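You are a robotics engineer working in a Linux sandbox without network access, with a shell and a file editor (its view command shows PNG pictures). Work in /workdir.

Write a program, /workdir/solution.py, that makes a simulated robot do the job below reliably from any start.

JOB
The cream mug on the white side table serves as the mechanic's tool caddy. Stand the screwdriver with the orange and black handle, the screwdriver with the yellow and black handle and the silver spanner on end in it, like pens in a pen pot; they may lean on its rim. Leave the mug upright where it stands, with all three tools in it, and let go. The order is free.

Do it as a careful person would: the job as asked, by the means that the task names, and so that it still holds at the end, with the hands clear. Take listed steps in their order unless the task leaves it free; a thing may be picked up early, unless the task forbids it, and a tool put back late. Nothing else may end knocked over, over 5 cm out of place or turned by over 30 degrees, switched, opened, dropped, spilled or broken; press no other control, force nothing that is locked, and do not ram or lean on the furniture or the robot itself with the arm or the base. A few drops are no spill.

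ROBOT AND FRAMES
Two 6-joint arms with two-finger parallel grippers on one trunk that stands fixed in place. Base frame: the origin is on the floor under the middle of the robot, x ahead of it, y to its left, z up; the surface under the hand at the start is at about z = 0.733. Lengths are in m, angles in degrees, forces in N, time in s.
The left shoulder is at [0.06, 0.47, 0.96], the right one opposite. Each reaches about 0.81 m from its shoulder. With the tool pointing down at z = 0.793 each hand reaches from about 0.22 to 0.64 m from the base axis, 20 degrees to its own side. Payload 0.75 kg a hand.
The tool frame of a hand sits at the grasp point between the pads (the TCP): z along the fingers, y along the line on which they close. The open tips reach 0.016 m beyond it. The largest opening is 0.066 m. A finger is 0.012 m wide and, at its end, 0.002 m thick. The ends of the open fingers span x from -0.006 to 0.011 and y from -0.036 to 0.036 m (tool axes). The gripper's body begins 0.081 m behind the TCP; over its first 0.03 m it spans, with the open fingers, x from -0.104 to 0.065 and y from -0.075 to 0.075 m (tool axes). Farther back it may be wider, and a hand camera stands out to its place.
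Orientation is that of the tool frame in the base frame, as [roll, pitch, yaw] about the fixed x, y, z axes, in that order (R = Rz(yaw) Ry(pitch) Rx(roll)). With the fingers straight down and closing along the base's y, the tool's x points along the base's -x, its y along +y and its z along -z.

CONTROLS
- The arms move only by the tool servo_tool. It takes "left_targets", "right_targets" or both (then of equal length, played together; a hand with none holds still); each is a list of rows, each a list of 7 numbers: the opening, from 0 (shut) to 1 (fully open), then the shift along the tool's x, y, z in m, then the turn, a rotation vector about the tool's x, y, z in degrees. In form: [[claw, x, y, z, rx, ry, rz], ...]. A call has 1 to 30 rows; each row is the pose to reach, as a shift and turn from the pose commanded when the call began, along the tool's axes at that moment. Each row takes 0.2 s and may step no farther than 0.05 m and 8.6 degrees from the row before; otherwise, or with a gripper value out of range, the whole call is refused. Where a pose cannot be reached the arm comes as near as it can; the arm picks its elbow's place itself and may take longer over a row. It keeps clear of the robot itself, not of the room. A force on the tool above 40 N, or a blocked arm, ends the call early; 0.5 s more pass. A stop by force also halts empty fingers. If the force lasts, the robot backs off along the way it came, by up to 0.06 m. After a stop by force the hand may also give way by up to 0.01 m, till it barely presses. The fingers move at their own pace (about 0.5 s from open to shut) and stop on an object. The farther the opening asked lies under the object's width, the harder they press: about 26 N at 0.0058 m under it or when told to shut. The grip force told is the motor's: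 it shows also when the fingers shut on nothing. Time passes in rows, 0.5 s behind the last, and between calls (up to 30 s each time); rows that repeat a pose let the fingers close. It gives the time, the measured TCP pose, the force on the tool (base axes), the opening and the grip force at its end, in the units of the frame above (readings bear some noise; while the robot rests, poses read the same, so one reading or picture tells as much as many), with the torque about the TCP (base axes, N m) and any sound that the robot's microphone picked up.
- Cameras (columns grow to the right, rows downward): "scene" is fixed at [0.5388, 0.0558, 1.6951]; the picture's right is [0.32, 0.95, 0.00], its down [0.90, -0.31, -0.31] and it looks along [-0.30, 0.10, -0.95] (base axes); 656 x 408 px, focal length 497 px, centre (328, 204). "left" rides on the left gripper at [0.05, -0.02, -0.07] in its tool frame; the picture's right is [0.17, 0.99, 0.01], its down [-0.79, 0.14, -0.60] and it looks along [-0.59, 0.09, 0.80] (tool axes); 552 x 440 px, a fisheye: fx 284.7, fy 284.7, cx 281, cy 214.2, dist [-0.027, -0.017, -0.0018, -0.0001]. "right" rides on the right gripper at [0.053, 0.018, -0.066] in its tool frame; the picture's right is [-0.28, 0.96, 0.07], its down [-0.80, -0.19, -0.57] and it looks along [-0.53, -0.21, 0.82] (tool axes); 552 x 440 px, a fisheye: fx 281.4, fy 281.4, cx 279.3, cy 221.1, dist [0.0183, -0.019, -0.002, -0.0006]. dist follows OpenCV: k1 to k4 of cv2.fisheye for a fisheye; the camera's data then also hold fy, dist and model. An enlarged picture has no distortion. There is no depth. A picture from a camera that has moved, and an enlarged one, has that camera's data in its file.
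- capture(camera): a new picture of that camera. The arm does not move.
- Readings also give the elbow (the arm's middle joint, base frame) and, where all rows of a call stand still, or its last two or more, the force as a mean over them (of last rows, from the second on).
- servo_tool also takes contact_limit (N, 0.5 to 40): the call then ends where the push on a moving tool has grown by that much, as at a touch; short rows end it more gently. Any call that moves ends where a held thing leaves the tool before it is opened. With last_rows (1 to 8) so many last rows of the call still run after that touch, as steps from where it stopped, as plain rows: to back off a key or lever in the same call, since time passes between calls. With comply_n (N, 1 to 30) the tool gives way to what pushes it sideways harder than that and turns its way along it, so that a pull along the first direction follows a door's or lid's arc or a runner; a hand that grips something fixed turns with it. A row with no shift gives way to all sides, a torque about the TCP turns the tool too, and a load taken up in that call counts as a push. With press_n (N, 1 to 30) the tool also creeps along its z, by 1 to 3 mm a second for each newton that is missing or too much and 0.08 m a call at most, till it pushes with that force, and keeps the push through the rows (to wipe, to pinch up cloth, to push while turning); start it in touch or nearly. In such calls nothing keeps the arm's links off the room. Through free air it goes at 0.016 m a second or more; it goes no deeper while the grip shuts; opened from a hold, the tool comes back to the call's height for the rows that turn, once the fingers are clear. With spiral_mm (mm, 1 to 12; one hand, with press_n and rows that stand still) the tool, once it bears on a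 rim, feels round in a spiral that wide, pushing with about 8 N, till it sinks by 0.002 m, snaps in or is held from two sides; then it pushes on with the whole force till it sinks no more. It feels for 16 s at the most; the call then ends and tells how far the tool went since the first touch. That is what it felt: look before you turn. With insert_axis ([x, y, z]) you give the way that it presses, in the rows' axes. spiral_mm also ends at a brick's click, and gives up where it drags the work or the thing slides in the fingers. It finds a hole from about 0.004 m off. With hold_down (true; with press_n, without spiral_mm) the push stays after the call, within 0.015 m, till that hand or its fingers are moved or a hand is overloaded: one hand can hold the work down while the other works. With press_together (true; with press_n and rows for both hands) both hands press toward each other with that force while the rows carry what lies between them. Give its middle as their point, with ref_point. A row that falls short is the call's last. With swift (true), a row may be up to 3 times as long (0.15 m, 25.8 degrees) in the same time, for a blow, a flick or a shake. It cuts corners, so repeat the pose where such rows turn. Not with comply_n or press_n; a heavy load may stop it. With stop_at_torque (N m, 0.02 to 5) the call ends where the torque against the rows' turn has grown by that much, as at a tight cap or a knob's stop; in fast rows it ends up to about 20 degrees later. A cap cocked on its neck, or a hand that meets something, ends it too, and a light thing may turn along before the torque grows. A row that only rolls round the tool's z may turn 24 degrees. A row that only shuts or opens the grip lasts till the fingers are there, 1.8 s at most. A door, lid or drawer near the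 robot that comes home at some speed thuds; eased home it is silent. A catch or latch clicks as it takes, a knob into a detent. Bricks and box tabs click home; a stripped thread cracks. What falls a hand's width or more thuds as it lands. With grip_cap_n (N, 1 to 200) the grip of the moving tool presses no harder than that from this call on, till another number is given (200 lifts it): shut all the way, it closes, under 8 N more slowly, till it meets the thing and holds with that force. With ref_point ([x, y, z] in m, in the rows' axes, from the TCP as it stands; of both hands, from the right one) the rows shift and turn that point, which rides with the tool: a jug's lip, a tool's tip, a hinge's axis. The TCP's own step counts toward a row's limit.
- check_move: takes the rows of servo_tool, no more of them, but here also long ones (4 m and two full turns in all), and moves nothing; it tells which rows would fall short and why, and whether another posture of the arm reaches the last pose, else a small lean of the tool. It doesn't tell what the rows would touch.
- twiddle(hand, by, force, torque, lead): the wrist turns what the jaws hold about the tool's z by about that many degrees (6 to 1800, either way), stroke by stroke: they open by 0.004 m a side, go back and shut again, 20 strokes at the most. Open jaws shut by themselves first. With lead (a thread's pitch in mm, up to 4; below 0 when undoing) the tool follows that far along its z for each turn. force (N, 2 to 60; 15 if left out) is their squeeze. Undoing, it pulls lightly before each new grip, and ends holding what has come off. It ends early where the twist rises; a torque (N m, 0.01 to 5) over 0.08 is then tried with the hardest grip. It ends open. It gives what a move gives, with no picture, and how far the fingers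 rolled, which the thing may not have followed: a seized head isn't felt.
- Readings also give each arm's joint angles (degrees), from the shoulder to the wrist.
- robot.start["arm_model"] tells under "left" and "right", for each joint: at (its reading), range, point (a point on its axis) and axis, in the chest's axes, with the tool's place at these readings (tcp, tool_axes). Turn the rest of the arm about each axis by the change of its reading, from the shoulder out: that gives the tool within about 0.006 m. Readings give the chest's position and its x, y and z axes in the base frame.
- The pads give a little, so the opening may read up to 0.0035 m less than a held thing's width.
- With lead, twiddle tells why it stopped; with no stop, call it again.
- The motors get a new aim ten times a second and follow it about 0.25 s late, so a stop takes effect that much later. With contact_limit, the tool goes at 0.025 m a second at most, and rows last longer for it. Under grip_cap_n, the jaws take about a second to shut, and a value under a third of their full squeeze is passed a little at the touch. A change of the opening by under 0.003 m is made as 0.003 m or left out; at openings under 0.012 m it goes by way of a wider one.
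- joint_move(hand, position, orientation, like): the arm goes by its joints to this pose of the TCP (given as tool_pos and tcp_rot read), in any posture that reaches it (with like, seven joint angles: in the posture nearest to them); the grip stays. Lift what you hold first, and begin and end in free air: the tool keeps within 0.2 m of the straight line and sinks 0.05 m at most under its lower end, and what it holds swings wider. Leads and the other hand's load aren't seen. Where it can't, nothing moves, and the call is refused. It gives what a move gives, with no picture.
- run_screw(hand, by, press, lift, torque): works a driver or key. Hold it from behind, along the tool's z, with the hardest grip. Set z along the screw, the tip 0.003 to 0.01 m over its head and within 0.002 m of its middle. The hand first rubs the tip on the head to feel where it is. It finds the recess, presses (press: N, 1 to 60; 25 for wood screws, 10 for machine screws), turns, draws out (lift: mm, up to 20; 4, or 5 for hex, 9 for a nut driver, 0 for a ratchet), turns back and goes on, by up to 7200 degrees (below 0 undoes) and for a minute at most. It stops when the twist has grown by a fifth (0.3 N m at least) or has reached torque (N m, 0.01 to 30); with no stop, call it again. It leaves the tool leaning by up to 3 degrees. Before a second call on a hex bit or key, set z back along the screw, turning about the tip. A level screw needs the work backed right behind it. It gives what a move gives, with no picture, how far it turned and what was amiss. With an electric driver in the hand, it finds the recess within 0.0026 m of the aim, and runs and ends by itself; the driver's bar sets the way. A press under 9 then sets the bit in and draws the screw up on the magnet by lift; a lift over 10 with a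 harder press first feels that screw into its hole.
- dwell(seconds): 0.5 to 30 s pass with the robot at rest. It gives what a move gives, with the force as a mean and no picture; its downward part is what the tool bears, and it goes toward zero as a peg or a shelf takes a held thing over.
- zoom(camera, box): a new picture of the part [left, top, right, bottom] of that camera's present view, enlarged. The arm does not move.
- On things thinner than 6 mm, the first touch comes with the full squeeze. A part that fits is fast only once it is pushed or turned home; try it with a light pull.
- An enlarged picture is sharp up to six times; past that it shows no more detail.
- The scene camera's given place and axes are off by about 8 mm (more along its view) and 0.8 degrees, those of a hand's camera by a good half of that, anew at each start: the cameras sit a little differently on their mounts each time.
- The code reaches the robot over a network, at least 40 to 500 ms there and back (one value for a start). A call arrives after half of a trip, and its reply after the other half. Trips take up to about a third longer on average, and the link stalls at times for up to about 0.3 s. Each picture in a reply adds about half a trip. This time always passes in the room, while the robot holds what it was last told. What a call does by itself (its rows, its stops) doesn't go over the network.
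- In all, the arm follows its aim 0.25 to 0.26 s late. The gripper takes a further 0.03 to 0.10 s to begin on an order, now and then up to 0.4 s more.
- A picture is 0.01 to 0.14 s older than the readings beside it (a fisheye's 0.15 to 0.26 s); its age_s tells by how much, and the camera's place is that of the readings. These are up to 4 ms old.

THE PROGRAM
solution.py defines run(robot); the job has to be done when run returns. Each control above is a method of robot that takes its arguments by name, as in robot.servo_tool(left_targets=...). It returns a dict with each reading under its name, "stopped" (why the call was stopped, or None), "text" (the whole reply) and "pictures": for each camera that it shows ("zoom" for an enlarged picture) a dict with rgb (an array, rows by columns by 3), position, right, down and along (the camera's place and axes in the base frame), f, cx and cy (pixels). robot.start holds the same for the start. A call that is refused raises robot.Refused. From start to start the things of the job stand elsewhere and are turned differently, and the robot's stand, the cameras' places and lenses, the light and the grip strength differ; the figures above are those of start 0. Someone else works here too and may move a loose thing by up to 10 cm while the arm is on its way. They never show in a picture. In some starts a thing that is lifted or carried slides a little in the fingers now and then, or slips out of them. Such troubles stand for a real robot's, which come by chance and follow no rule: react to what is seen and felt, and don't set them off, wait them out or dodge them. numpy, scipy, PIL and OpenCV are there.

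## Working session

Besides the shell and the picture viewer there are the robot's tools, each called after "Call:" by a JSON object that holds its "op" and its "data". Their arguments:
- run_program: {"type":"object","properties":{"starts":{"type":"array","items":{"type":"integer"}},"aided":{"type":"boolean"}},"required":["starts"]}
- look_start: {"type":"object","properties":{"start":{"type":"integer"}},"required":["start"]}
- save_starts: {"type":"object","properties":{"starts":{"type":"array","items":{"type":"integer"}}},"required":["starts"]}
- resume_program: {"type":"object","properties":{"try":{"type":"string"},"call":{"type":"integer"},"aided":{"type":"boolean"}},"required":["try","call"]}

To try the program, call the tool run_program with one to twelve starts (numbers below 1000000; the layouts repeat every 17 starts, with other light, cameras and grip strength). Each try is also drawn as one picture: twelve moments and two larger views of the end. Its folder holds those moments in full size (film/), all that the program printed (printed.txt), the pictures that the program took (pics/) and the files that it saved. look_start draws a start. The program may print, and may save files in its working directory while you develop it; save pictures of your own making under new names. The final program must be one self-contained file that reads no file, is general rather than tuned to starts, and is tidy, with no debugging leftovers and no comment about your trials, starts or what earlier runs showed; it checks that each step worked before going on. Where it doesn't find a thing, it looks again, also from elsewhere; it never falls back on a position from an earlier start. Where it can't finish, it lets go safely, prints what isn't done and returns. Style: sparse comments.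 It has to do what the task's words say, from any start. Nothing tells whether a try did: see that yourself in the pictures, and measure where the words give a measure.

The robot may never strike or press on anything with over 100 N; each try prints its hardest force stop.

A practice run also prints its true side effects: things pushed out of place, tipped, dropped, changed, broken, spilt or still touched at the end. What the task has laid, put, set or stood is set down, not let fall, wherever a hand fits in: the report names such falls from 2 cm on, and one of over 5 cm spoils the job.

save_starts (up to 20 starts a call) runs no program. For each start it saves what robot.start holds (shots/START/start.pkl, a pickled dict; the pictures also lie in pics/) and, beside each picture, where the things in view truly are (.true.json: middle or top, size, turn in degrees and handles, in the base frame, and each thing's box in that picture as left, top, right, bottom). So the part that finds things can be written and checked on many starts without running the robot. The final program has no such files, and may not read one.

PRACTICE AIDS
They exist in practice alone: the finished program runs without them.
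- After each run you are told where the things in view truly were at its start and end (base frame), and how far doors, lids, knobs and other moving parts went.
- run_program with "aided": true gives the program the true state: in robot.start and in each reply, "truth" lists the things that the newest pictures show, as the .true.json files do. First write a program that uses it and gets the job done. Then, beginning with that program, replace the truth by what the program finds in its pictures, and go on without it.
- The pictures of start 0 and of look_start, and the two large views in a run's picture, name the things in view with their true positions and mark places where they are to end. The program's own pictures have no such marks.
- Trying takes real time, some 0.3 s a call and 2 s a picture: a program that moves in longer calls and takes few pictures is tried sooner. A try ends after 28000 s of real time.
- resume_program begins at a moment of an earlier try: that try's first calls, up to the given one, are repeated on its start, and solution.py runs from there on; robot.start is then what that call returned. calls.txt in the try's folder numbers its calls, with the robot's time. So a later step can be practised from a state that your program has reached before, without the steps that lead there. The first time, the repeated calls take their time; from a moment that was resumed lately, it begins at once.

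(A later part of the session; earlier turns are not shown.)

```bash
cd /workdir && ls && wc -l src/*.py && cat src/a_geom.py src/b_world.py
```

```text
dev
pics
runs
shots
solution.py
src
start0
tmp
  106 src/a_geom.py
  175 src/b_world.py
  150 src/c_arm.py
  418 src/d_view.py
  186 src/e_plan.py
  255 src/f_job.py
 1290 total
"""Stand two screwdrivers and a spanner on end in the mug."""
import itertools
from dataclasses import dataclass

import cv2
import numpy as np
from scipy.spatial.transform import Rotation

X, Y, UP = np.eye(3)
HANDS = ("left", "right")
SIDE = {"left": 1, "right": -1}
FINGERS_DOWN = np.diag([-1.0, 1, -1])

UPPER_ARM, FOREARM, HAND = np.array([0.05955, 0.0, 0.3]), 0.3, 0.1997
# Tighter than the joints' range: no stretched elbow and no straight wrist.
Q_MIN = np.radians([-130, -80, 36, -170, 16, -171])
Q_MAX = np.radians([130, 64, 165, 170, 121, 171])
PLATE_FRONT, PLATE_TOP = 0.168, 0.835
TABLE_GUESS = 0.733
FULL_OPENING = 0.066

MUG_RADIUS, MUG_INNER, MUG_HEIGHT, MUG_FLOOR = 0.039, 0.035, 0.095, 0.007
MUG_DEPTH = MUG_HEIGHT - MUG_FLOOR


# ---------------------------------------------------------------- geometry

def norm(v):
    return np.linalg.norm(v, axis=-1)


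def unit(v):
    return v / np.maximum(norm(v), 1e-12)[..., None]


def turn(axis, degrees):
    a = np.radians(np.asarray(degrees, float))[..., None, None]
    K = np.cross(np.eye(3), axis)
    return np.eye(3) + np.sin(a) * K + (1 - np.cos(a)) * (K @ K)


def apply(R, v):
    return (R @ v[..., None])[..., 0]


def heading(degrees):
    a = np.radians(degrees)
    return np.stack([np.cos(a), np.sin(a), 0 * a], -1)


def bearing(v):
    return np.degrees(np.arctan2(v[..., 1], v[..., 0]))


def segment_distance(points, a, b):
    t = np.clip((points - a) @ (b - a) / max((b - a) @ (b - a), 1e-12), 0, 1)
    return norm(points - a - t[..., None] * (b - a))


def shoulder(hand):
    return np.array([0.06, 0.47 * SIDE[hand], 0.96])


def forward(hand, q):
    """TCP position, tool axes and elbow for joint angles q (any batch shape)."""
    d = np.degrees(q)
    waist = turn(UP, d[..., 0])
    elbow = shoulder(hand) + waist @ turn(Y, d[..., 1]) @ UPPER_ARM
    fore = waist @ turn(Y, d[..., 1] + d[..., 2])
    R = fore @ turn(UP, d[..., 3]) @ turn(Y, d[..., 4]) @ turn(UP, d[..., 5])
    return elbow + FOREARM * fore[..., 2] + HAND * R[..., 2], R, elbow


def inverse(hand, p, R):
    """Joint angles with the elbow up and the wrist bent forward."""
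    w = p - HAND * R[..., 2] - shoulder(hand)
    upper, crank = norm(UPPER_ARM), np.arctan2(UPPER_ARM[0], UPPER_ARM[2])
    bend = np.arccos(np.clip((norm(w) ** 2 - upper ** 2 - FOREARM ** 2) / (2 * upper * FOREARM), -1, 1))
    waist = np.arctan2(w[..., 1], w[..., 0])
    lift = np.arctan2(norm(w[..., :2]), w[..., 2]) - np.arctan2(FOREARM * np.sin(bend), upper + FOREARM * np.cos(bend))
    fore = turn(UP, np.degrees(waist)) @ turn(Y, np.degrees(lift + bend))
    M = np.swapaxes(fore, -1, -2) @ R
    return np.stack([waist, lift - crank, bend + crank, np.arctan2(M[..., 1, 2], M[..., 0, 2]),
                     np.arccos(np.clip(M[..., 2, 2], -1, 1)), np.arctan2(M[..., 2, 1], -M[..., 2, 0])], -1)


def joint_margin(q):
    return np.degrees(np.minimum(q - Q_MIN, Q_MAX - q).min(-1))


def fingertips(opening):
    return np.array([(x, y * opening / 2, 0.016) for x in (-0.002, 0.008) for y in (1, -1)])


def gripper_balls(hand, opening):
    """Balls (x, y, z, radius) in the tool frame that cover the gripper; the first ten are the fingers."""
    h = opening / 2
    half = [(0.002, h + 0.001, 0.010, 0.006), (0.001, h + 0.003, -0.008, 0.011), (0, h + 0.008, -0.030, 0.018),
            (0.012, h + 0.014, -0.056, 0.019), (-0.012, h + 0.014, -0.056, 0.019),
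            (0.009, 0.060, -0.095, 0.023), (-0.009, 0.060, -0.095, 0.023), (0, 0.025, -0.102, 0.034)]
    balls = [(x, s * y, z, r) for x, y, z, r in half for s in (1, -1)]
    return np.array(balls + [(0.056, -0.015 * SIDE[hand], -0.076, 0.017), (-0.089, 0, -0.121, 0.036),
                             (-0.045, 0, -0.125, 0.024), (0, 0, -0.135, 0.035), (0, 0, -0.17, 0.036),
                             (0, 0, -0.2, 0.04)])


# ---------------------------------------------------------------- the things

@dataclass(frozen=True)
class Kind:
    """A tool's nominal shape and handling; distances run from its upper end (handle's end, spanner's jaw)."""
    length: float
    axis_height: float
    droop: float
    profile: tuple
    opening: float
    lean: float
    play: tuple
    sure_match: float
    held_match: float
    likely_match: float

    def radius(self, s):
        return np.interp(s, *np.transpose(self.profile))


DRIVER = Kind(length=0.204, axis_height=0.0155, droop=3.3, opening=0.055, lean=21,
              play=(0.018, 0.006, 0.01, 6, 24), sure_match=0.68, held_match=0.62, likely_match=0.65,
              profile=((0, 0.008), (0.003, 0.013), (0.008, 0.016), (0.049, 0.016), (0.061, 0.0155), (0.07, 0.014),
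                       (0.081, 0.012), (0.095, 0.013), (0.1, 0.011), (0.1025, 0.003), (0.204, 0.003)))
SPANNER = Kind(length=0.174, axis_height=0.004, droop=0, opening=0.036, lean=25,
               play=(0.018, 0.004, 0.007, 2, 24), sure_match=0.45, held_match=0.48, likely_match=0.22,
               profile=((0, 0.009), (0.007, 0.013), (0.015, 0.015), (0.023, 0.013), (0.029, 0.0095), (0.045, 0.007),
                        (0.152, 0.006), (0.158, 0.009), (0.1635, 0.0105), (0.170, 0.008), (0.174, 0.003)))
KINDS = {"spanner": SPANNER, "yellow screwdriver": DRIVER, "orange screwdriver": DRIVER}


@dataclass
class Tool:
    """A tool's upper end and its axes: toward the tip, across, and out of its face. May be a batch."""
    name: str
    end: np.ndarray
    axes: np.ndarray

    @property
    def kind(self):
        return KINDS[self.name]

    @property
    def axis(self):
        return self.axes[..., 0]

    @property
    def tip(self):
        return self.at(self.kind.length)

    def at(self, s):
        return self.end + s * self.axis

    def along(self, s):
        return self.end[..., None, :] + np.asarray(s)[:, None] * self.axis[..., None, :]

    def balls(self, count=17):
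        s = np.linspace(0.008, self.kind.length - 0.004, count)
        return self.along(s), self.kind.radius(s)

    def distance(self, points):
        thick = 0.09 if self.kind is DRIVER else 0.02
        return np.minimum(segment_distance(points, self.at(0.012), self.at(thick)) - 0.016,
                          segment_distance(points, self.at(thick), self.tip) - self.kind.radius(0.13))

    def __getitem__(self, i):
        return Tool(self.name, self.end[i], self.axes[i])

    def seen_from(self, p, R):
        back = np.swapaxes(R, -1, -2)
        return Tool(self.name, apply(back, self.end - p), back @ self.axes)

    def carried_to(self, p, R):
        return Tool(self.name, p + apply(R, self.end), R @ self.axes)

    def shifted(self, shift):
        return Tool(self.name, self.end + shift, self.axes)

    def turned_to(self, axes, about):
        return Tool(self.name, self.at(about) - about * axes[..., 0], axes)

    def varied(self, x, about):
        """Shifted by x[:3] along its own axes, then swung by x[3] and pitched by x[4] degrees."""
        axes = self.axes @ turn(UP, x[..., 3]) @ turn(Y, x[..., 4])
        return self.turned_to(axes, about).shifted(apply(self.axes, x[..., :3]))


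def flat_tool(name, middle, yaw, table):
    kind = KINDS[name]
    axes = turn(UP, yaw) @ turn(Y, kind.droop)
    middle = middle[..., :1] * X + middle[..., 1:2] * Y + (table + kind.axis_height) * UP
    return Tool(name, middle - kind.length / 2 * heading(yaw) - 0.045 * axes[..., 0] * UP, axes)


def leaning_tool(name, foot, rest):
    """The tool with its tip at foot that passes through the point rest, face up."""
    axis = unit(foot - rest)
    across = unit(np.cross(UP, axis))
    return Tool(name, foot - KINDS[name].length * axis, np.stack([axis, across, np.cross(axis, across)], -1))


class World:
    """Where the table, the mug and the tools are believed to be."""

    def __init__(self):
        self.height = TABLE_GUESS
        self.overview = None
        self.mug = None
        self.mug_handle = None
        self.lying = {}
        self.standing = {}
        self.scene_error = np.zeros(3)
        self.setbacks = 0
        self.rng = np.random.default_rng(0)

    def correct(self, shift):
        """Move everything by what a hand found the scene camera to be off."""
        self.height += shift[2]
        self.mug = self.mug + shift
        self.scene_error = self.scene_error + shift * [1, 1, 0]
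        self.overview.move(shift)
        for tools in (self.lying, self.standing):
            tools.update({name: tool.shifted(shift) for name, tool in tools.items()})

    def choose(self, costs):
        """The index of the least cost; after repeated setbacks chance has a say, so that a retry differs."""
        return (costs - 0.12 * np.clip(self.setbacks - 1, 0, 4) * self.rng.gumbel(size=len(costs))).argmin()

    def gaps(self, centres, radii, skip=()):
        """Free distance from each ball to the nearest thing."""
        x, z = centres[..., 0], centres[..., 2]
        gap = np.ones(x.shape)
        if "robot" not in skip:
            gap = np.hypot(np.maximum(x - PLATE_FRONT, 0), np.maximum(z - PLATE_TOP, 0))
            for hand in HANDS:
                gap = np.minimum(gap, segment_distance(centres, shoulder(hand), shoulder(hand) - 0.12 * UP) - 0.075)
        if "table" not in skip:
            gap = np.minimum(gap, z - self.height)
        if self.mug is not None and "mug" not in skip:
            out = norm(centres[..., :2] - self.mug[:2]) - MUG_RADIUS
            gap = np.minimum(gap, np.hypot(np.maximum(out, 0), np.maximum(z - self.mug[2] - MUG_HEIGHT, 0)))
            if self.mug_handle is None:
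                gap = np.minimum(gap, np.hypot(out - 0.01, z - self.mug[2] - 0.055) - 0.03)
            else:
                gap = np.minimum(gap, norm(centres - self.mug - 0.049 * self.mug_handle - 0.055 * UP) - 0.03)
        for name, tool in {**self.lying, **self.standing}.items():
            if name not in skip:
                gap = np.minimum(gap, tool.distance(centres))
        return gap - radii

    def room_for(self, places):
        """Free distance round a tool laid at each of these places; 0 where bare table isn't seen all round."""
        name = places.name
        room = self.gaps(*places.balls(7), skip=(name, "table")).min(-1)
        spine = places.along(np.linspace(-0.04, places.kind.length + 0.04, 8))
        ground = np.concatenate([spine + side * places.axes[:, None, :, 1] for side in (-0.05, 0, 0.05)], 1)
        bare = self.overview.colour_at("table", ground, 0.006) > 0.4
        known = self.gaps(ground, 0, skip=("table", "robot")) < 0.03
        return room * (bare | known).all(1)

    def clearance(self, hand, q, opening, held=None, skip=(), on_table=False):
        """Least free distance of the arm, and of what it holds, for each row of joint angles."""
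        p, R, elbow = forward(hand, q)
        balls = gripper_balls(hand, opening)
        if held is not None:
            balls = np.vstack([balls, np.column_stack(held.balls())])
        wrist = p - HAND * R[..., 2]
        forearm = wrist[..., None, :] + np.linspace(0.2, 1, 5)[:, None] * (elbow - wrist)[..., None, :]
        centres = np.concatenate([p[..., None, :] + balls[:, :3] @ np.swapaxes(R, -1, -2), forearm], -2)
        radii = np.r_[balls[:, 3], [0.04] * 5]
        fingers = self.gaps(centres[..., :10, :], radii[:10], (*skip, "table") if on_table else skip)
        return np.minimum(fingers.min(-1), self.gaps(centres[..., 10:, :], radii[10:], skip).min(-1))
```

```bash
cd /workdir && cat src/c_arm.py src/d_view.py
```

```text
# ---------------------------------------------------------------- the arms

class Setback(Exception):
    """A step did not work out; the job is looked at afresh."""


class Arm:
    def __init__(self, robot, hand):
        self.robot, self.hand = robot, hand
        self.signs = np.array([-SIDE[hand], 1, 1, -SIDE[hand], 1, -SIDE[hand]])
        self.parking = np.radians([40 * SIDE[hand], -30, 100, 0, 100, 0])
        self.opening = FULL_OPENING
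        self.held = self.grasp = self.way_out = self.camera = None
        self.camera_error, self.camera_match = np.zeros(3), 0.55
        self.read(robot.start)
        self.guess_command()

    def read(self, reply):
        self.p = np.array(reply[self.hand + "_tool_pos"])
        self.R = Rotation.from_euler("xyz", reply[self.hand + "_tcp_rot"], degrees=True).as_matrix()
        self.q = np.radians(np.delete(reply[self.hand + "_joint angles"], 2)) * self.signs
        self.width = reply[self.hand + "_width"]
        if reply["stopped"]:
            self.guess_command()
        if self.width < 0.003 or "left the tool" in (reply["stopped"] or ""):
            self.held = None
        return reply["stopped"]

    def guess_command(self):
        self.command = self.q - (joint_lag(self.q, 1) + joint_lag(self.q, -1)) / 2

    def place_camera(self, view):
        """Correct a view of this hand's camera for the error of its mount."""
        if self.width > FULL_OPENING - 0.0006:
            error, match = camera_error(view, self.p, self.R)
            if match > self.camera_match:
                self.camera_error, self.camera_match = error, match
        view.move(self.R @ self.camera_error)
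        self.camera = (view.eye - self.p) @ self.R

    def send(self, commands, openings, **options):
        """Play joint commands as rows of servo_tool; returns why it stopped, or None."""
        for i in range(0, len(commands), 30):
            p0, R0, _ = forward(self.hand, self.command)
            p, R, _ = forward(self.hand, np.array(commands[i:i + 30]))
            rows = np.c_[np.clip(np.divide(openings[i:i + 30], FULL_OPENING), 0, 1), (p - p0) @ R0,
                         Rotation.from_matrix(R0.T @ R).as_rotvec(degrees=True)]
            self.command = commands[i:i + 30][-1]
            held = self.held
            stopped = self.read(self.robot.servo_tool(**{self.hand + "_targets": rows.tolist()}, **options))
            if stopped or held is not self.held:
                return stopped or f"the {held.name} slipped out"
        return None

    def follow(self, path, speed=0.2, **options):
        """Move through the joint angles of path, leading each joint by its lag."""
        commands, previous, lag = [self.command], self.q, self.q - self.command
        for q in path:
            moving = np.abs(q - previous) > np.radians(0.12)
            lag = np.where(moving, joint_lag(q, q - previous), lag)
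            previous = np.where(moving, q, previous)
            commands.append(q - lag)
        commands = np.array(commands)
        p, R, _ = forward(self.hand, commands)
        shifts = norm(np.diff(p, axis=0))
        turns = np.degrees(Rotation.from_matrix(np.swapaxes(R[:-1], 1, 2) @ R[1:]).magnitude())
        swings = np.degrees(np.abs(np.diff(commands, axis=0)).max(1))
        rows = np.r_[0, np.cumsum(np.max([shifts / (0.2 * speed), turns / 7, swings / 10], 0) + 1e-6)]
        at = np.linspace(0, rows[-1], int(np.ceil(rows[-1])) + 1)[1:]
        commands = np.transpose([np.interp(at, rows, c) for c in commands.T])
        stopped = self.send(commands, [self.opening] * len(commands), **options)
        if not stopped:
            self.command = self.command + 0.7 * (self.q - path[-1])
        return stopped

    def line(self, p, R=None, speed=0.08, **options):
        path = straight(self.hand, self.p, self.R, p, self.R if R is None else R)
        if joint_margin(path[-1]) < -12 or np.abs(np.diff(np.vstack([self.q, path]), axis=0)).max() > 0.6:
            raise Setback("the arm cannot go there")
        return self.follow(path, speed, **options)

    def press(self, direction, force, rows):
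        """Creep along direction till the hand bears on something with that force."""
        axis = (direction @ self.R).tolist()
        stopped = self.send([self.command] * rows, [self.opening] * rows, press_n=force, insert_axis=axis)
        if not stopped:
            self.command = self.q
        return stopped

    def grip(self, opening, rows=3):
        steps = np.r_[np.linspace(min(self.width, FULL_OPENING), opening, rows + 1)[1:], [opening] * 2]
        self.opening = opening
        return self.send([self.command] * len(steps), steps)


def joint_lag(q, direction):
    """How far friction and weight leave each joint from its command after a move that way."""
    reach = norm(UPPER_ARM) * np.sin(q[1] + 0.2) + FOREARM * np.sin(q[1] + q[2])
    rising = [-0.2, 0.2, -0.3, -0.4, -0.5, -0.3]
    falling = [0.2, 5.2 * reach, 1.0, 0.4, 0.5, 0.3]
    return np.radians(np.where(direction > 0, rising, falling))


def straight(hand, p0, R0, p1, R1):
    """Joint angles along a straight move, without its first pose."""
    twist = Rotation.from_matrix(R0.T @ R1).as_rotvec()
    t = np.linspace(0, 1, int(max(norm(p1 - p0) / 0.008, norm(twist) / 0.04)) + 3)[1:, None]
    return inverse(hand, p0 + t * (p1 - p0), R0 @ Rotation.from_rotvec(t * twist).as_matrix())


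def route(world, arm, goal):
    """The lowest clear way to the joint angles goal: up, across and down."""
    def usable(path, margin):
        return np.abs(np.diff(path, axis=0)).max() < 0.3 and joint_margin(path).min() > min(margin, 0) - 4

    def climb(q, shift):
        p, R, _ = forward(arm.hand, q)
        path = np.vstack([q, straight(arm.hand, p, R, p + shift, R)])
        return path if usable(path, joint_margin(q)) else None

    def across(a, b):
        by_joints = np.linspace(a, b, int(np.degrees(np.abs(b - a).max()) / 3) + 2)
        p, R, _ = forward(arm.hand, by_joints)
        direct = inverse(arm.hand, np.linspace(p[0], p[-1], len(p)), R)
        carry = arm.held is not None and usable(np.vstack([a, direct, b]), joint_margin(by_joints).min())
        return direct if carry else by_joints

    def swing(q, degrees):
        return np.linspace(q, q - np.radians([0, degrees, 0, 0, 0, 0]), degrees // 2 + 1)

    def exits(q):
        ways = [q[None]] + [climb(q, h * UP) for h in (0.05, 0.1, 0.16, 0.24)] + [swing(q, d) for d in (14, 28, 44)]
        return [w for w in ways if w is not None and w[-1, 1] > Q_MIN[1] - 0.3]

    options = []
    for out, back in itertools.product(exits(arm.q), exits(goal)):
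        path = np.vstack([out, across(out[-1], back[-1]), back[::-1]])
        gaps = world.clearance(arm.hand, path, max(arm.width, arm.opening), arm.held)
        gone = np.r_[0, np.cumsum(norm(np.diff(forward(arm.hand, path)[0], axis=0)))]
        wanted = np.minimum(0.04, np.minimum(gaps[0] + 0.15 * gone, gaps[-1] + 0.15 * (gone[-1] - gone)) - 0.004)
        lack = max((wanted - gaps).max(), 0)
        options.append((gone[-1] + 40 * lack, lack, path))
        if lack == 0 and len(options) == 1:
            break
    _, lack, path = min(options, key=lambda o: o[0])
    if lack > 0.025:
        raise Setback("there is no clear way")
    return path[1:]


# ---------------------------------------------------------------- pictures

def ramp(x, zero, one):
    return np.clip((x - zero) / (one - zero), 0, 1)


def blur(image, sigma):
    return cv2.GaussianBlur(image, (0, 0), sigma)


def lookup(image, pixels):
    grid = pixels.reshape(-1, pixels.shape[-2], 2).astype(np.float32)
    return cv2.remap(image, grid, None, cv2.INTER_LINEAR).reshape(pixels.shape[:-1] + image.shape[2:])


class View:
    """One picture with its camera, its edges, and its colours relative to the white table."""

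    def __init__(self, picture, white=None):
        self.eye, self.moved = np.array(picture["position"], float), np.zeros(3)
        self.axes = Rotation.from_matrix(np.column_stack([picture[k] for k in ("right", "down", "along")])).as_matrix()
        self.focal = np.array([picture["f"], picture.get("fy", picture["f"])])
        self.centre = np.array([picture["cx"], picture["cy"]]) - 0.5
        self.fisheye = picture["dist"] if picture.get("model") == "fisheye" else None
        rgb = blur(picture["rgb"].astype(np.float32), 0.7)
        self.size = np.array(rgb.shape[1::-1])
        self.white = self.table_colour(rgb) if white is None else white
        self.layers, self.blurred = {}, {}
        self.finger = np.zeros((2, 3))
        self.find_colours(rgb / self.white)
        self.find_edges(rgb / self.white)

    def move(self, shift):
        self.eye, self.moved = self.eye + shift, self.moved + shift

    def mask_finger(self, p, R, width):
        """Note the two planes through the camera that bound what the nearer finger hides."""
        side = np.sign((self.eye - p) @ R[:, 1])
        edge = np.array([[0.009, width / 2 - 0.0005, 0.016], [0.028, width / 2 + 0.0072, -0.05]]) * [1, side, 1]
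        tip, root = p + edge @ R.T - self.eye
        self.finger = np.array([side * np.cross(root, tip), np.cross(tip, R[:, 1])])

    def hides(self, points):
        return ((points - self.eye) @ self.finger.T > 0).all(-1)

    def bend(self, angle):
        return angle * np.polyval([*self.fisheye[::-1], 1], np.minimum(angle, 1.3) ** 2)

    def project(self, points):
        d = (points - self.eye) @ self.axes
        if self.fisheye is None:
            scale = 1 / np.maximum(d[..., 2], 1e-4)
        else:
            off = np.hypot(d[..., 0], d[..., 1]) + 1e-9
            scale = self.bend(np.arctan2(off, d[..., 2])) / off
        return d[..., :2] * scale[..., None] * self.focal + self.centre

    def rays(self, pixels):
        xy = (pixels - self.centre) / self.focal
        angles = np.linspace(0, 1.3, 200)
        angle = np.arctan(norm(xy)) if self.fisheye is None else np.interp(norm(xy), self.bend(angles), angles)
        return np.concatenate([unit(xy) * np.sin(angle)[..., None], np.cos(angle)[..., None]], -1) @ self.axes.T

    def on_plane(self, pixels, z):
        rays = self.rays(pixels)
        return self.eye + rays * (z - self.eye[2]) / np.minimum(rays[..., 2:], -1e-3)

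    def shows(self, points):
        pixels = self.project(points)
        in_lens = self.fisheye is None or norm((pixels - self.centre) / self.focal) < 0.98
        return np.all((pixels > 2) & (pixels < self.size - 3), -1) & in_lens

    def table_colour(self, rgb):
        pixels = np.mgrid[2:self.size[0]:4, 2:self.size[1]:4].reshape(2, -1).T
        x, y, _ = self.on_plane(pixels, TABLE_GUESS).T
        inside = (x > 0.25) & (x < 0.62) & (np.abs(y) < 0.5)
        colours = rgb[pixels[:, 1], pixels[:, 0]][inside if inside.sum() > 200 else slice(None)]
        low, high = np.percentile(colours.sum(1), [65, 92])
        return np.maximum(np.median(colours[(colours.sum(1) >= low) & (colours.sum(1) <= high)], 0), 1)

    def find_colours(self, rgb):
        red, green, blue = np.moveaxis(rgb, -1, 0)
        light = rgb.max(-1)
        warmth = (red - blue) / (red + 0.08)
        hue = (green - blue) / np.maximum(red - blue, 0.02)
        vivid = ramp(warmth, 0.33, 0.45)
        self.layers.update({
            "yellow screwdriver": vivid * ramp(hue, 0.5, 0.62) * ramp(hue, 1.25, 1.1),
            "orange screwdriver": vivid * ramp(hue, 0.58, 0.46) * ramp(hue, 0.03, 0.12),
            "cream": ramp(warmth, 0.05, 0.11) * ramp(warmth, 0.45, 0.35) * ramp(light, 0.2, 0.3),
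            "dark": ramp(light, 0.55, 0.42) * (1 - vivid),
            "table": ramp(light, 0.55, 0.75) * ramp(np.abs(warmth), 0.13, 0.07),
            "light": light})

    def find_edges(self, rgb):
        red, green, blue = np.moveaxis(np.log(rgb + 0.15), -1, 0)
        planes = np.dstack([(red + green + blue) / 3, 2 * blur(red - green, 1), 2 * blur(blue - (red + green) / 2, 1)])
        gx, gy = cv2.Scharr(planes, -1, 1, 0) / 32, cv2.Scharr(planes, -1, 0, 1) / 32
        a, b = (gx * gx - gy * gy).sum(-1), 2 * (gx * gy).sum(-1)
        strength, angle = np.hypot(a, b) ** 0.5, np.arctan2(b, a) / 2
        self.normals = np.dstack([np.cos(angle), np.sin(angle)])
        dx, dy = np.moveaxis(self.normals * strength[..., None] * 10000, -1, 0).astype(np.int16)
        crisp = cv2.morphologyEx(strength, cv2.MORPH_TOPHAT, np.ones((7, 7)))
        self.edges = (cv2.Canny(dx, dy, 100, 180, L2gradient=True) > 0) * ramp(crisp, 0.005, 0.035)
        brighter = np.sign(gx[..., 0] * self.normals[..., 0] + gy[..., 0] * self.normals[..., 1])
        self.layers["edge"] = np.dstack([np.cos(2 * angle), np.sin(2 * angle)]) * self.edges[..., None]
        self.layers["step"] = self.normals * (self.edges * brighter)[..., None]
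        self.layers["busy"] = self.edges

    def sample(self, layer, pixels, sigma):
        if (layer, sigma) not in self.blurred:
            gain = 2.5 * sigma if layer in ("edge", "step", "busy") else 1
            self.blurred[layer, sigma] = gain * blur(self.layers[layer].astype(np.float32), sigma)
        return lookup(self.blurred[layer, sigma], pixels)

    def sigma(self, points, slack):
        """The blur in pixels that forgives slack metres at these points."""
        pixels = slack * self.focal[0] / norm(points.reshape(-1, 3).mean(0) - self.eye)
        return float(1.5 ** np.clip(np.round(np.log(pixels) / np.log(1.5)), 0, 6))

    def colour_at(self, layer, points, slack):
        return self.sample(layer, self.project(points), self.sigma(points, slack))

    def edge_at(self, points, tangents, slack, signed=False):
        """How well an edge runs along each tangent; if signed, it must be darker to its left."""
        pixels = self.project(points)
        tx, ty = np.moveaxis(unit(self.project(points + 2e-4 * tangents) - pixels), -1, 0)
        a, b = np.moveaxis(self.sample("step" if signed else "edge", pixels, self.sigma(points, slack)), -1, 0)
        match = b * tx - a * ty if signed else a * (ty * ty - tx * tx) - 2 * b * tx * ty
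        return np.tanh(1.3 * np.maximum(match, 0))

    def edge_seeds(self, z):
        """Places and bearings, on the plane at z, of the edges near the table top."""
        near_table = blur(self.layers["table"].astype(np.float32), 12) > 0.3
        rows, columns = np.nonzero((self.edges > 0.5) & near_table)
        pixels = np.c_[columns, rows].astype(float)
        points = self.on_plane(pixels, z)
        bearings = bearing(self.on_plane(pixels + self.normals[rows, columns][:, ::-1] * [1, -1], z) - points)
        keep = np.flatnonzero((points[:, 0] > 0.1) & (points[:, 0] < 0.8) & (np.abs(points[:, 1]) < 0.8))
        keep = keep[::len(keep) // 3000 + 1]
        return points[keep], bearings[keep]


def arc(middle, radius, degrees):
    return middle + radius * heading(np.array(degrees)), heading(np.array(degrees) + 90)


def stroke(a, b, count):
    return np.linspace(a, b, count + 2)[1:-1], np.tile(unit(np.subtract(b, a)), (count, 1))


def drawing(parts):
    """Points and tangents of arcs and strokes."""
    return np.array([np.vstack(column) for column in zip(*parts)])


DRIVER_SIDE = drawing([arc([0.008, 0.008, 0], 0.008, [98, 106, 115, 126, 140, 156, 170]),
                       stroke([0.005, 0.016, 0], [0.06, 0.016, 0], 6),
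                       stroke([0.056, 0.0165, 0], [0.083, 0.0118, 0], 3),
                       stroke([0.081, 0.012, 0], [0.095, 0.013, 0], 2),
                       arc([0.095, 0.007, 0], 0.006, [85, 78, 71, 63, 52, 35]),
                       stroke([0.125, 0.003, 0], [0.208, 0.003, 0], 7)])
HEAD, RING = np.array([0.0145, 0, 0.0005]), np.array([0.163, 0, 0.0042])
SPANNER_BODY = drawing([arc(RING - 0.001 * UP, 0.0105, range(-100, 101, 40)),
                        arc(HEAD, 0.0146, [55, 75, 95, 115, -55, -75, -95, -115]),
                        arc(HEAD + 0.0015 * UP, 0.0146, [160, 180, 200]),
                        *[stroke([0.04, y * 0.0069, 0], [0.152, y * 0.0059, 0], 9) for y in (1, -1)],
                        *[stroke([0.026, y * 0.0097, 0], [0.044, y * 0.0069, 0], 2) for y in (1, -1)]])
SPANNER_HOLE = drawing([arc(RING, 0.0072, range(0, 360, 36))])
SPANNER_JAW = drawing([stroke([-0.013, y * 0.0067, 0.002], [0.002, y * 0.0067, 0.002], 3) for y in (1, -1)]
                      + [stroke([0.002, y * 0.0067, 0.002], [0.0057, 0, 0.002], 1) for y in (1, -1)]) @ turn(UP, -15)
SPANNER_JAW[0] += HEAD
FINGERS = drawing([stroke(*(np.array(ends) * [1, y, 1])[::y], count) for y in (1, -1) for *ends, count in (
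    ([0.0138, 0.0499, -0.014], [0.0079, 0.0363, 0.016], 8), ([0.0079, 0.0335, 0.016], [-0.0017, 0.0335, 0.016], 4),
    ([-0.0017, 0.0335, 0.016], [-0.0163, 0.0375, -0.024], 8))])


def driver_match(view, tool, slack):
    """How well a screwdriver's outline and colours fit the picture, from 0 to 1."""
    (s, radius, _), (run, rise, _) = DRIVER_SIDE.transpose(0, 2, 1)
    slope = rise / run
    axis, sight = tool.axis[..., None, :], (view.eye - tool.end)[..., None, :]
    ahead = (sight * axis).sum(-1)
    facing = sight - ahead[..., None] * axis
    away, facing = norm(facing), unit(facing)
    across = np.cross(axis, facing)
    cos = (radius + slope * (ahead - s)) / away
    on_outline = np.abs(cos) < 1
    cos = np.clip(cos, -1, 1)[..., None]
    outline = 0
    for side in (1, -1):
        radial = cos * facing + side * np.sqrt(1 - cos ** 2) * across
        points = tool.along(s) + radius[:, None] * radial
        tangents = unit(np.cross(radial - slope[:, None] * axis, view.eye - points))
        outline = outline + (view.edge_at(points, tangents, slack) * on_outline).sum(-1)
    outline = outline / (2 * np.maximum(on_outline.sum(-1), 10))

    def skin(layer, stations):
        middle, r = tool.along(stations), DRIVER.radius(stations)[:, None]
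        points = np.concatenate([middle + r * (0.8 * facing + side * across) for side in (0.55, -0.55)], -2)
        return view.colour_at(layer, points, slack).mean(-1)

    colours = (skin(tool.name, [0.004, 0.009, 0.015]) + skin("dark", [0.026, 0.04, 0.058, 0.074])
               + skin(tool.name, [0.087, 0.092, 0.097])) / 3
    point = view.edge_at(tool.along([0.204]), across, slack) + view.colour_at("dark", tool.along([0.197]), slack)
    return 0.5 * outline + 0.42 * colours + 0.04 * point[..., 0]


def spanner_match(view, tool, slack, on_table):
    """How well the spanner's edges fit, on either face; on the table there must be none just outside them."""
    def placed(points):
        return tool.end[..., None, :] + points @ np.swapaxes(tool.axes, -1, -2)

    def edges(part, signed=False):
        points, tangents = placed(part[0]), part[1] @ np.swapaxes(tool.axes, -1, -2)
        return np.where(view.hides(points), 0.6, view.edge_at(points, tangents, slack, signed)).mean(-1)

    jaw = np.maximum(edges(SPANNER_JAW), edges(SPANNER_JAW * [1, -1, 1]))
    hole = (edges(SPANNER_HOLE) + edges(SPANNER_HOLE, on_table)) / 2
    shank = tool.along(np.linspace(0.025, 0.15, 8))
    painted = sum(view.colour_at(name, shank, slack).mean(-1) for name in KINDS if KINDS[name] is DRIVER)
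    match = 0.65 * edges(SPANNER_BODY) + 0.2 * hole + 0.15 * jaw - 0.5 * painted
    if not on_table:
        return match
    gap = 0.002 + 2 * slack + 2 * norm(tool.tip - view.eye).mean() / view.focal[0]
    s = np.linspace(0.005, 0.165, 9)
    around = [np.c_[s, y * (SPANNER.radius(s) + gap), 0 * s] for y in (1, -1)]
    around += [[x, y, 0] for x in (-gap, SPANNER.length + 2 * gap + 0.004) for y in (-0.008, 0, 0.008)]
    return match - 0.5 * view.colour_at("busy", placed(np.vstack(around)), slack).mean(-1)


def tool_match(view, tool, slack, on_table):
    return driver_match(view, tool, slack) if tool.kind is DRIVER else spanner_match(view, tool, slack, on_table)


RIM = heading(np.arange(0, 360, 10))


def rim_marks(view, mug, slack):
    """For each place round the rim: does the picture show a cream rim with the shaded inside next to it?"""
    top = mug[..., None, :] + (MUG_HEIGHT - 0.001) * UP
    step = view.edge_at(top + MUG_INNER * RIM, np.cross(UP, RIM), slack, signed=True)
    cream = np.minimum(view.colour_at("cream", top + (MUG_INNER - 0.003) * RIM, slack),
                       view.colour_at("cream", top + (MUG_INNER + 0.0015) * RIM, slack) + 0.4)
    return step * cream


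def search(match, guesses, steps, slacks, rivals=3):
    """Climb match(x, slack) from the best distinct guesses; returns the best x and its match."""
    rng = np.random.default_rng(0)
    steps = np.array(steps, float)
    if not len(guesses):
        return np.zeros(len(steps)), 0.0
    values = np.concatenate([match(part, slacks[0]) for part in np.array_split(guesses, len(guesses) // 1500 + 1)])
    means = []
    for _ in range(rivals):
        means.append(guesses[values.argmax()])
        values[norm((guesses - means[-1]) / steps) < 4] = -1
    means = np.array(means)
    spread = np.tile(np.diag(steps), (rivals, 1, 1))
    for slack in np.repeat(slacks, 4):
        x = means[:, None] + rng.standard_normal((rivals, 100, spread.shape[1])) @ spread
        x += 0.04 * steps * rng.standard_normal(x.shape)
        best = np.take_along_axis(x, np.argsort(-match(x, slack))[:, :15, None], 1)
        spread = 1.2 * (best - means[:, None]) / np.sqrt(15)
        means = best.mean(1)
    values = match(means, slacks[-1])
    return means[values.argmax()], float(values.max())


def scatter(reach, count):
    return np.random.default_rng(0).uniform(-1, 1, (count, len(reach))) * reach


def camera_error(view, p, R):
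    """How far a hand's camera is from its given place, in the tool's axes, judged by the open fingers."""
    def match(x, slack):
        return view.edge_at(p + (FINGERS[0] - x[..., None, :]) @ R.T, FINGERS[1] @ R.T, slack, signed=True).mean(-1)

    return search(match, scatter(np.full(3, 0.018), 3000), [0.002] * 3, [0.002, 0.001, 0.0005])


def find_mug(view, table):
    def match(x, slack):
        return rim_marks(view, x, slack).mean(-1) - (20 * (x[..., 2] - table)) ** 2

    points, bearings = view.edge_seeds(table + MUG_HEIGHT)
    guesses = np.vstack([points + MUG_INNER * heading(bearings + side) - MUG_HEIGHT * UP for side in (90, -90)])
    return search(match, guesses, [0.003, 0.003, 0.003], [0.003, 0.001])


def find_lying(view, name, table):
    def tool(x):
        return flat_tool(name, x[..., :2], x[..., 2], x[..., 3:])

    def match(x, slack):
        t = tool(x)
        beside = np.concatenate([t.along([0.02, 0.06, 0.1, 0.14]) + side * t.axes[..., None, :, 1]
                                 for side in (0.03, -0.03)], -2)
        on_table = view.colour_at("table", beside, slack).mean(-1)
        return tool_match(view, t, slack, True) * ramp(on_table, -0.3, 0.7) - (5 * (x[..., 3] - table)) ** 2

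    kind = KINDS[name]
    station = 0.045 if kind is DRIVER else 0.09
    points, bearings = view.edge_seeds(table + kind.axis_height)
    guesses = []
    for flip, side in itertools.product((0, 180), (90, -90)):
        on_axis = points + kind.radius(station) * heading(bearings + side)
        middle = on_axis + (kind.length / 2 - station) * heading(bearings + flip)
        guesses.append(np.c_[middle[:, :2], bearings + flip, np.full(len(points), table)])
    x, value = search(match, np.vstack(guesses), [0.004, 0.004, 4, 0.004], [0.003, 0.0015, 0.001], 5)
    return tool(x), value


def find_standing(view, name, mug):
    """Fit a tool with its tip on the mug's floor; x[:2] is the tip's place and x[2:] where it passes the rim."""
    def tool(x):
        foot, rest = x[..., :2] @ [X, Y] + MUG_FLOOR * UP, x[..., 2:] @ [X, Y] + MUG_HEIGHT * UP
        return leaning_tool(name, mug + foot, mug + rest)

    def match(x, slack):
        foot, rest = x[..., :2], x[..., 2:]
        outside = np.maximum(np.maximum(norm(foot) - MUG_INNER, norm(rest) - MUG_RADIUS), 0)
        value = tool_match(view, tool(x), slack, False) - 30 * outside
        if KINDS[name] is DRIVER:
            return value
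        # The spanner is faint in the mug: it must also lean on the rim and cover it there.
        out = heading(bearing(rest)[..., None] + [-5, 0, 5])
        rim = view.edge_at(mug + MUG_HEIGHT * UP + MUG_INNER * out, np.cross(UP, out), 0.0015, signed=True).mean(-1)
        upright = np.maximum(0.031 - norm(rest), 0) + np.maximum(0.05 - norm(rest - foot), 0)
        return value - 0.3 * rim - 30 * upright

    guesses = scatter(np.full(4, MUG_INNER), 12000)
    x, value = search(match, guesses, [0.004, 0.004, 0.002, 0.002], [0.003, 0.0015, 0.0008], 5)
    return tool(x), value


def refit_tool(view, guess, about, reach, stiffness, on_table):
    """Fit a tool within reach (as in Tool.varied) of a guess; stiffness is what each full departure costs."""
    def match(x, slack):
        return tool_match(view, guess.varied(x, about), slack, on_table) - (x / reach) ** 2 @ stiffness

    steps = np.minimum(reach, [0.005, 0.003, 0.005, 2.5, 3])
    x, value = search(match, scatter(reach, 4500), steps, [0.003, 0.0015, 0.0007, 0.0007])
    tool = guess.varied(x, about)
    return tool, value / max(view.shows(tool.balls()[0]).mean(), 0.55)


def find_handle(view, mug):
    """The way the mug's handle points, or None."""
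    out = heading(np.arange(0, 360, 4))[:, None]
    across = np.cross(UP, out)
    crest = mug + np.array([0.046, 0.053, 0.06, 0.067])[:, None] * out + 0.076 * UP
    sides = sum(view.edge_at(crest + side * across, out, 0.0015) for side in (0.006, -0.006)) / 2
    beside = sum(view.colour_at("cream", crest + side * across, 0.0015) for side in (0.014, -0.014)) / 2
    match = (view.colour_at("cream", crest, 0.0015) * (sides + 1 - beside) / 2).mean(1)
    return out[match.argmax(), 0] if match.max() > 0.25 else None


def mug_match(view, rim, up, slack):
    """How well a mug seen from close above fits, by its rim and its floor; rim is the rim's middle."""
    rim, up = rim[..., None, :], up[..., None, :]
    around = unit(np.cross(up, RIM))
    out = np.cross(around, up)

    def off_axis(points, depth):
        rays, centre = points - view.eye, rim - depth * up - view.eye
        return norm(rays * ((centre * up).sum(-1) / (rays * up).sum(-1))[..., None] - centre)

    lip = view.colour_at("cream", rim + (MUG_INNER + 0.001) * out, slack)
    inner = view.edge_at(rim + MUG_INNER * out - 0.001 * up, around, slack, signed=True)
    outer = view.edge_at(rim + MUG_RADIUS * out - 0.002 * up, around, slack)
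    beyond, floor = rim + (MUG_RADIUS + 0.004) * out, rim - MUG_DEPTH * up + (MUG_INNER - 0.0015) * out
    past_wall = np.minimum(off_axis(beyond, MUG_HEIGHT), off_axis(beyond, MUG_HEIGHT / 3)) > MUG_RADIUS
    wrong = (view.colour_at("cream", beyond, slack) * past_wall
             + view.colour_at("table", rim + (MUG_INNER - 0.002) * out, slack))
    bottom = (view.edge_at(floor, around, slack, signed=True) * view.colour_at("cream", floor + 0.004 * out, slack)
              * (off_axis(floor, 0) < MUG_INNER - 0.002))
    return (lip * (0.4 * inner + 0.3 * outer) + 0.4 * bottom - 0.3 * wrong).mean(-1)


class MugFix:
    """The rim's middle, and the tilt that the hand's camera sees in the mug, which is the hand's own error."""

    def __init__(self, mug):
        self.state = np.r_[mug + MUG_HEIGHT * UP, 0, 0]
        self.doubt = np.array([0.018, 0.018, 0.01, 4, 4])
        self.found = False

    @staticmethod
    def tilt(state):
        return turn(X, state[..., 3]) @ turn(Y, state[..., 4])

    def look(self, view, tcp, enough=0.12):
        """Refine the fix; returns whether the view bears it out, as far as the fingers let it be seen."""
        def righted(x):
            return np.concatenate([tcp + apply(np.swapaxes(self.tilt(x), -1, -2), x[..., :3] - tcp), x[..., 3:]], -1)

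        def match(x, slack):
            departure = norm((righted(x) - self.state) / self.doubt)
            return mug_match(view, x[..., :3], self.tilt(x)[..., 2], slack) - 0.005 * departure ** 2

        expected = tcp + self.tilt(self.state) @ (self.state[:3] - tcp)
        x = np.r_[expected, self.state[3:]]
        for reach in (self.doubt * [3.5, 3.5, 2, 0.5, 0.5], [0, 0, 0, 10, 10]):
            x, value = search(match, x + scatter(reach, 2500), [0.003, 0.003, 0.005, 2, 2], [0.002, 0.001, 0.0007])
        if value > enough:
            self.state, self.doubt, self.found = righted(x), np.array([0.007, 0.007, 0.006, 1.5, 1.5]), True
            return True
        glimpsed = value > 0.04 and norm(x[:3] - expected) < 0.015
        return self.found and (glimpsed or view.hides(expected + MUG_INNER * RIM).mean() > 0.7)

    def off_axis(self, arm):
        """How far the held tool's tip is from the mug's axis."""
        return norm((arm.p + self.tilt(self.state).T @ arm.R @ arm.held.tip - self.state[:3])[:2])

    def pose(self, way, held, above_rim):
        return self.state[:3] - MUG_HEIGHT * UP + way.tcp(held, above_rim), self.tilt(self.state) @ way.R
```

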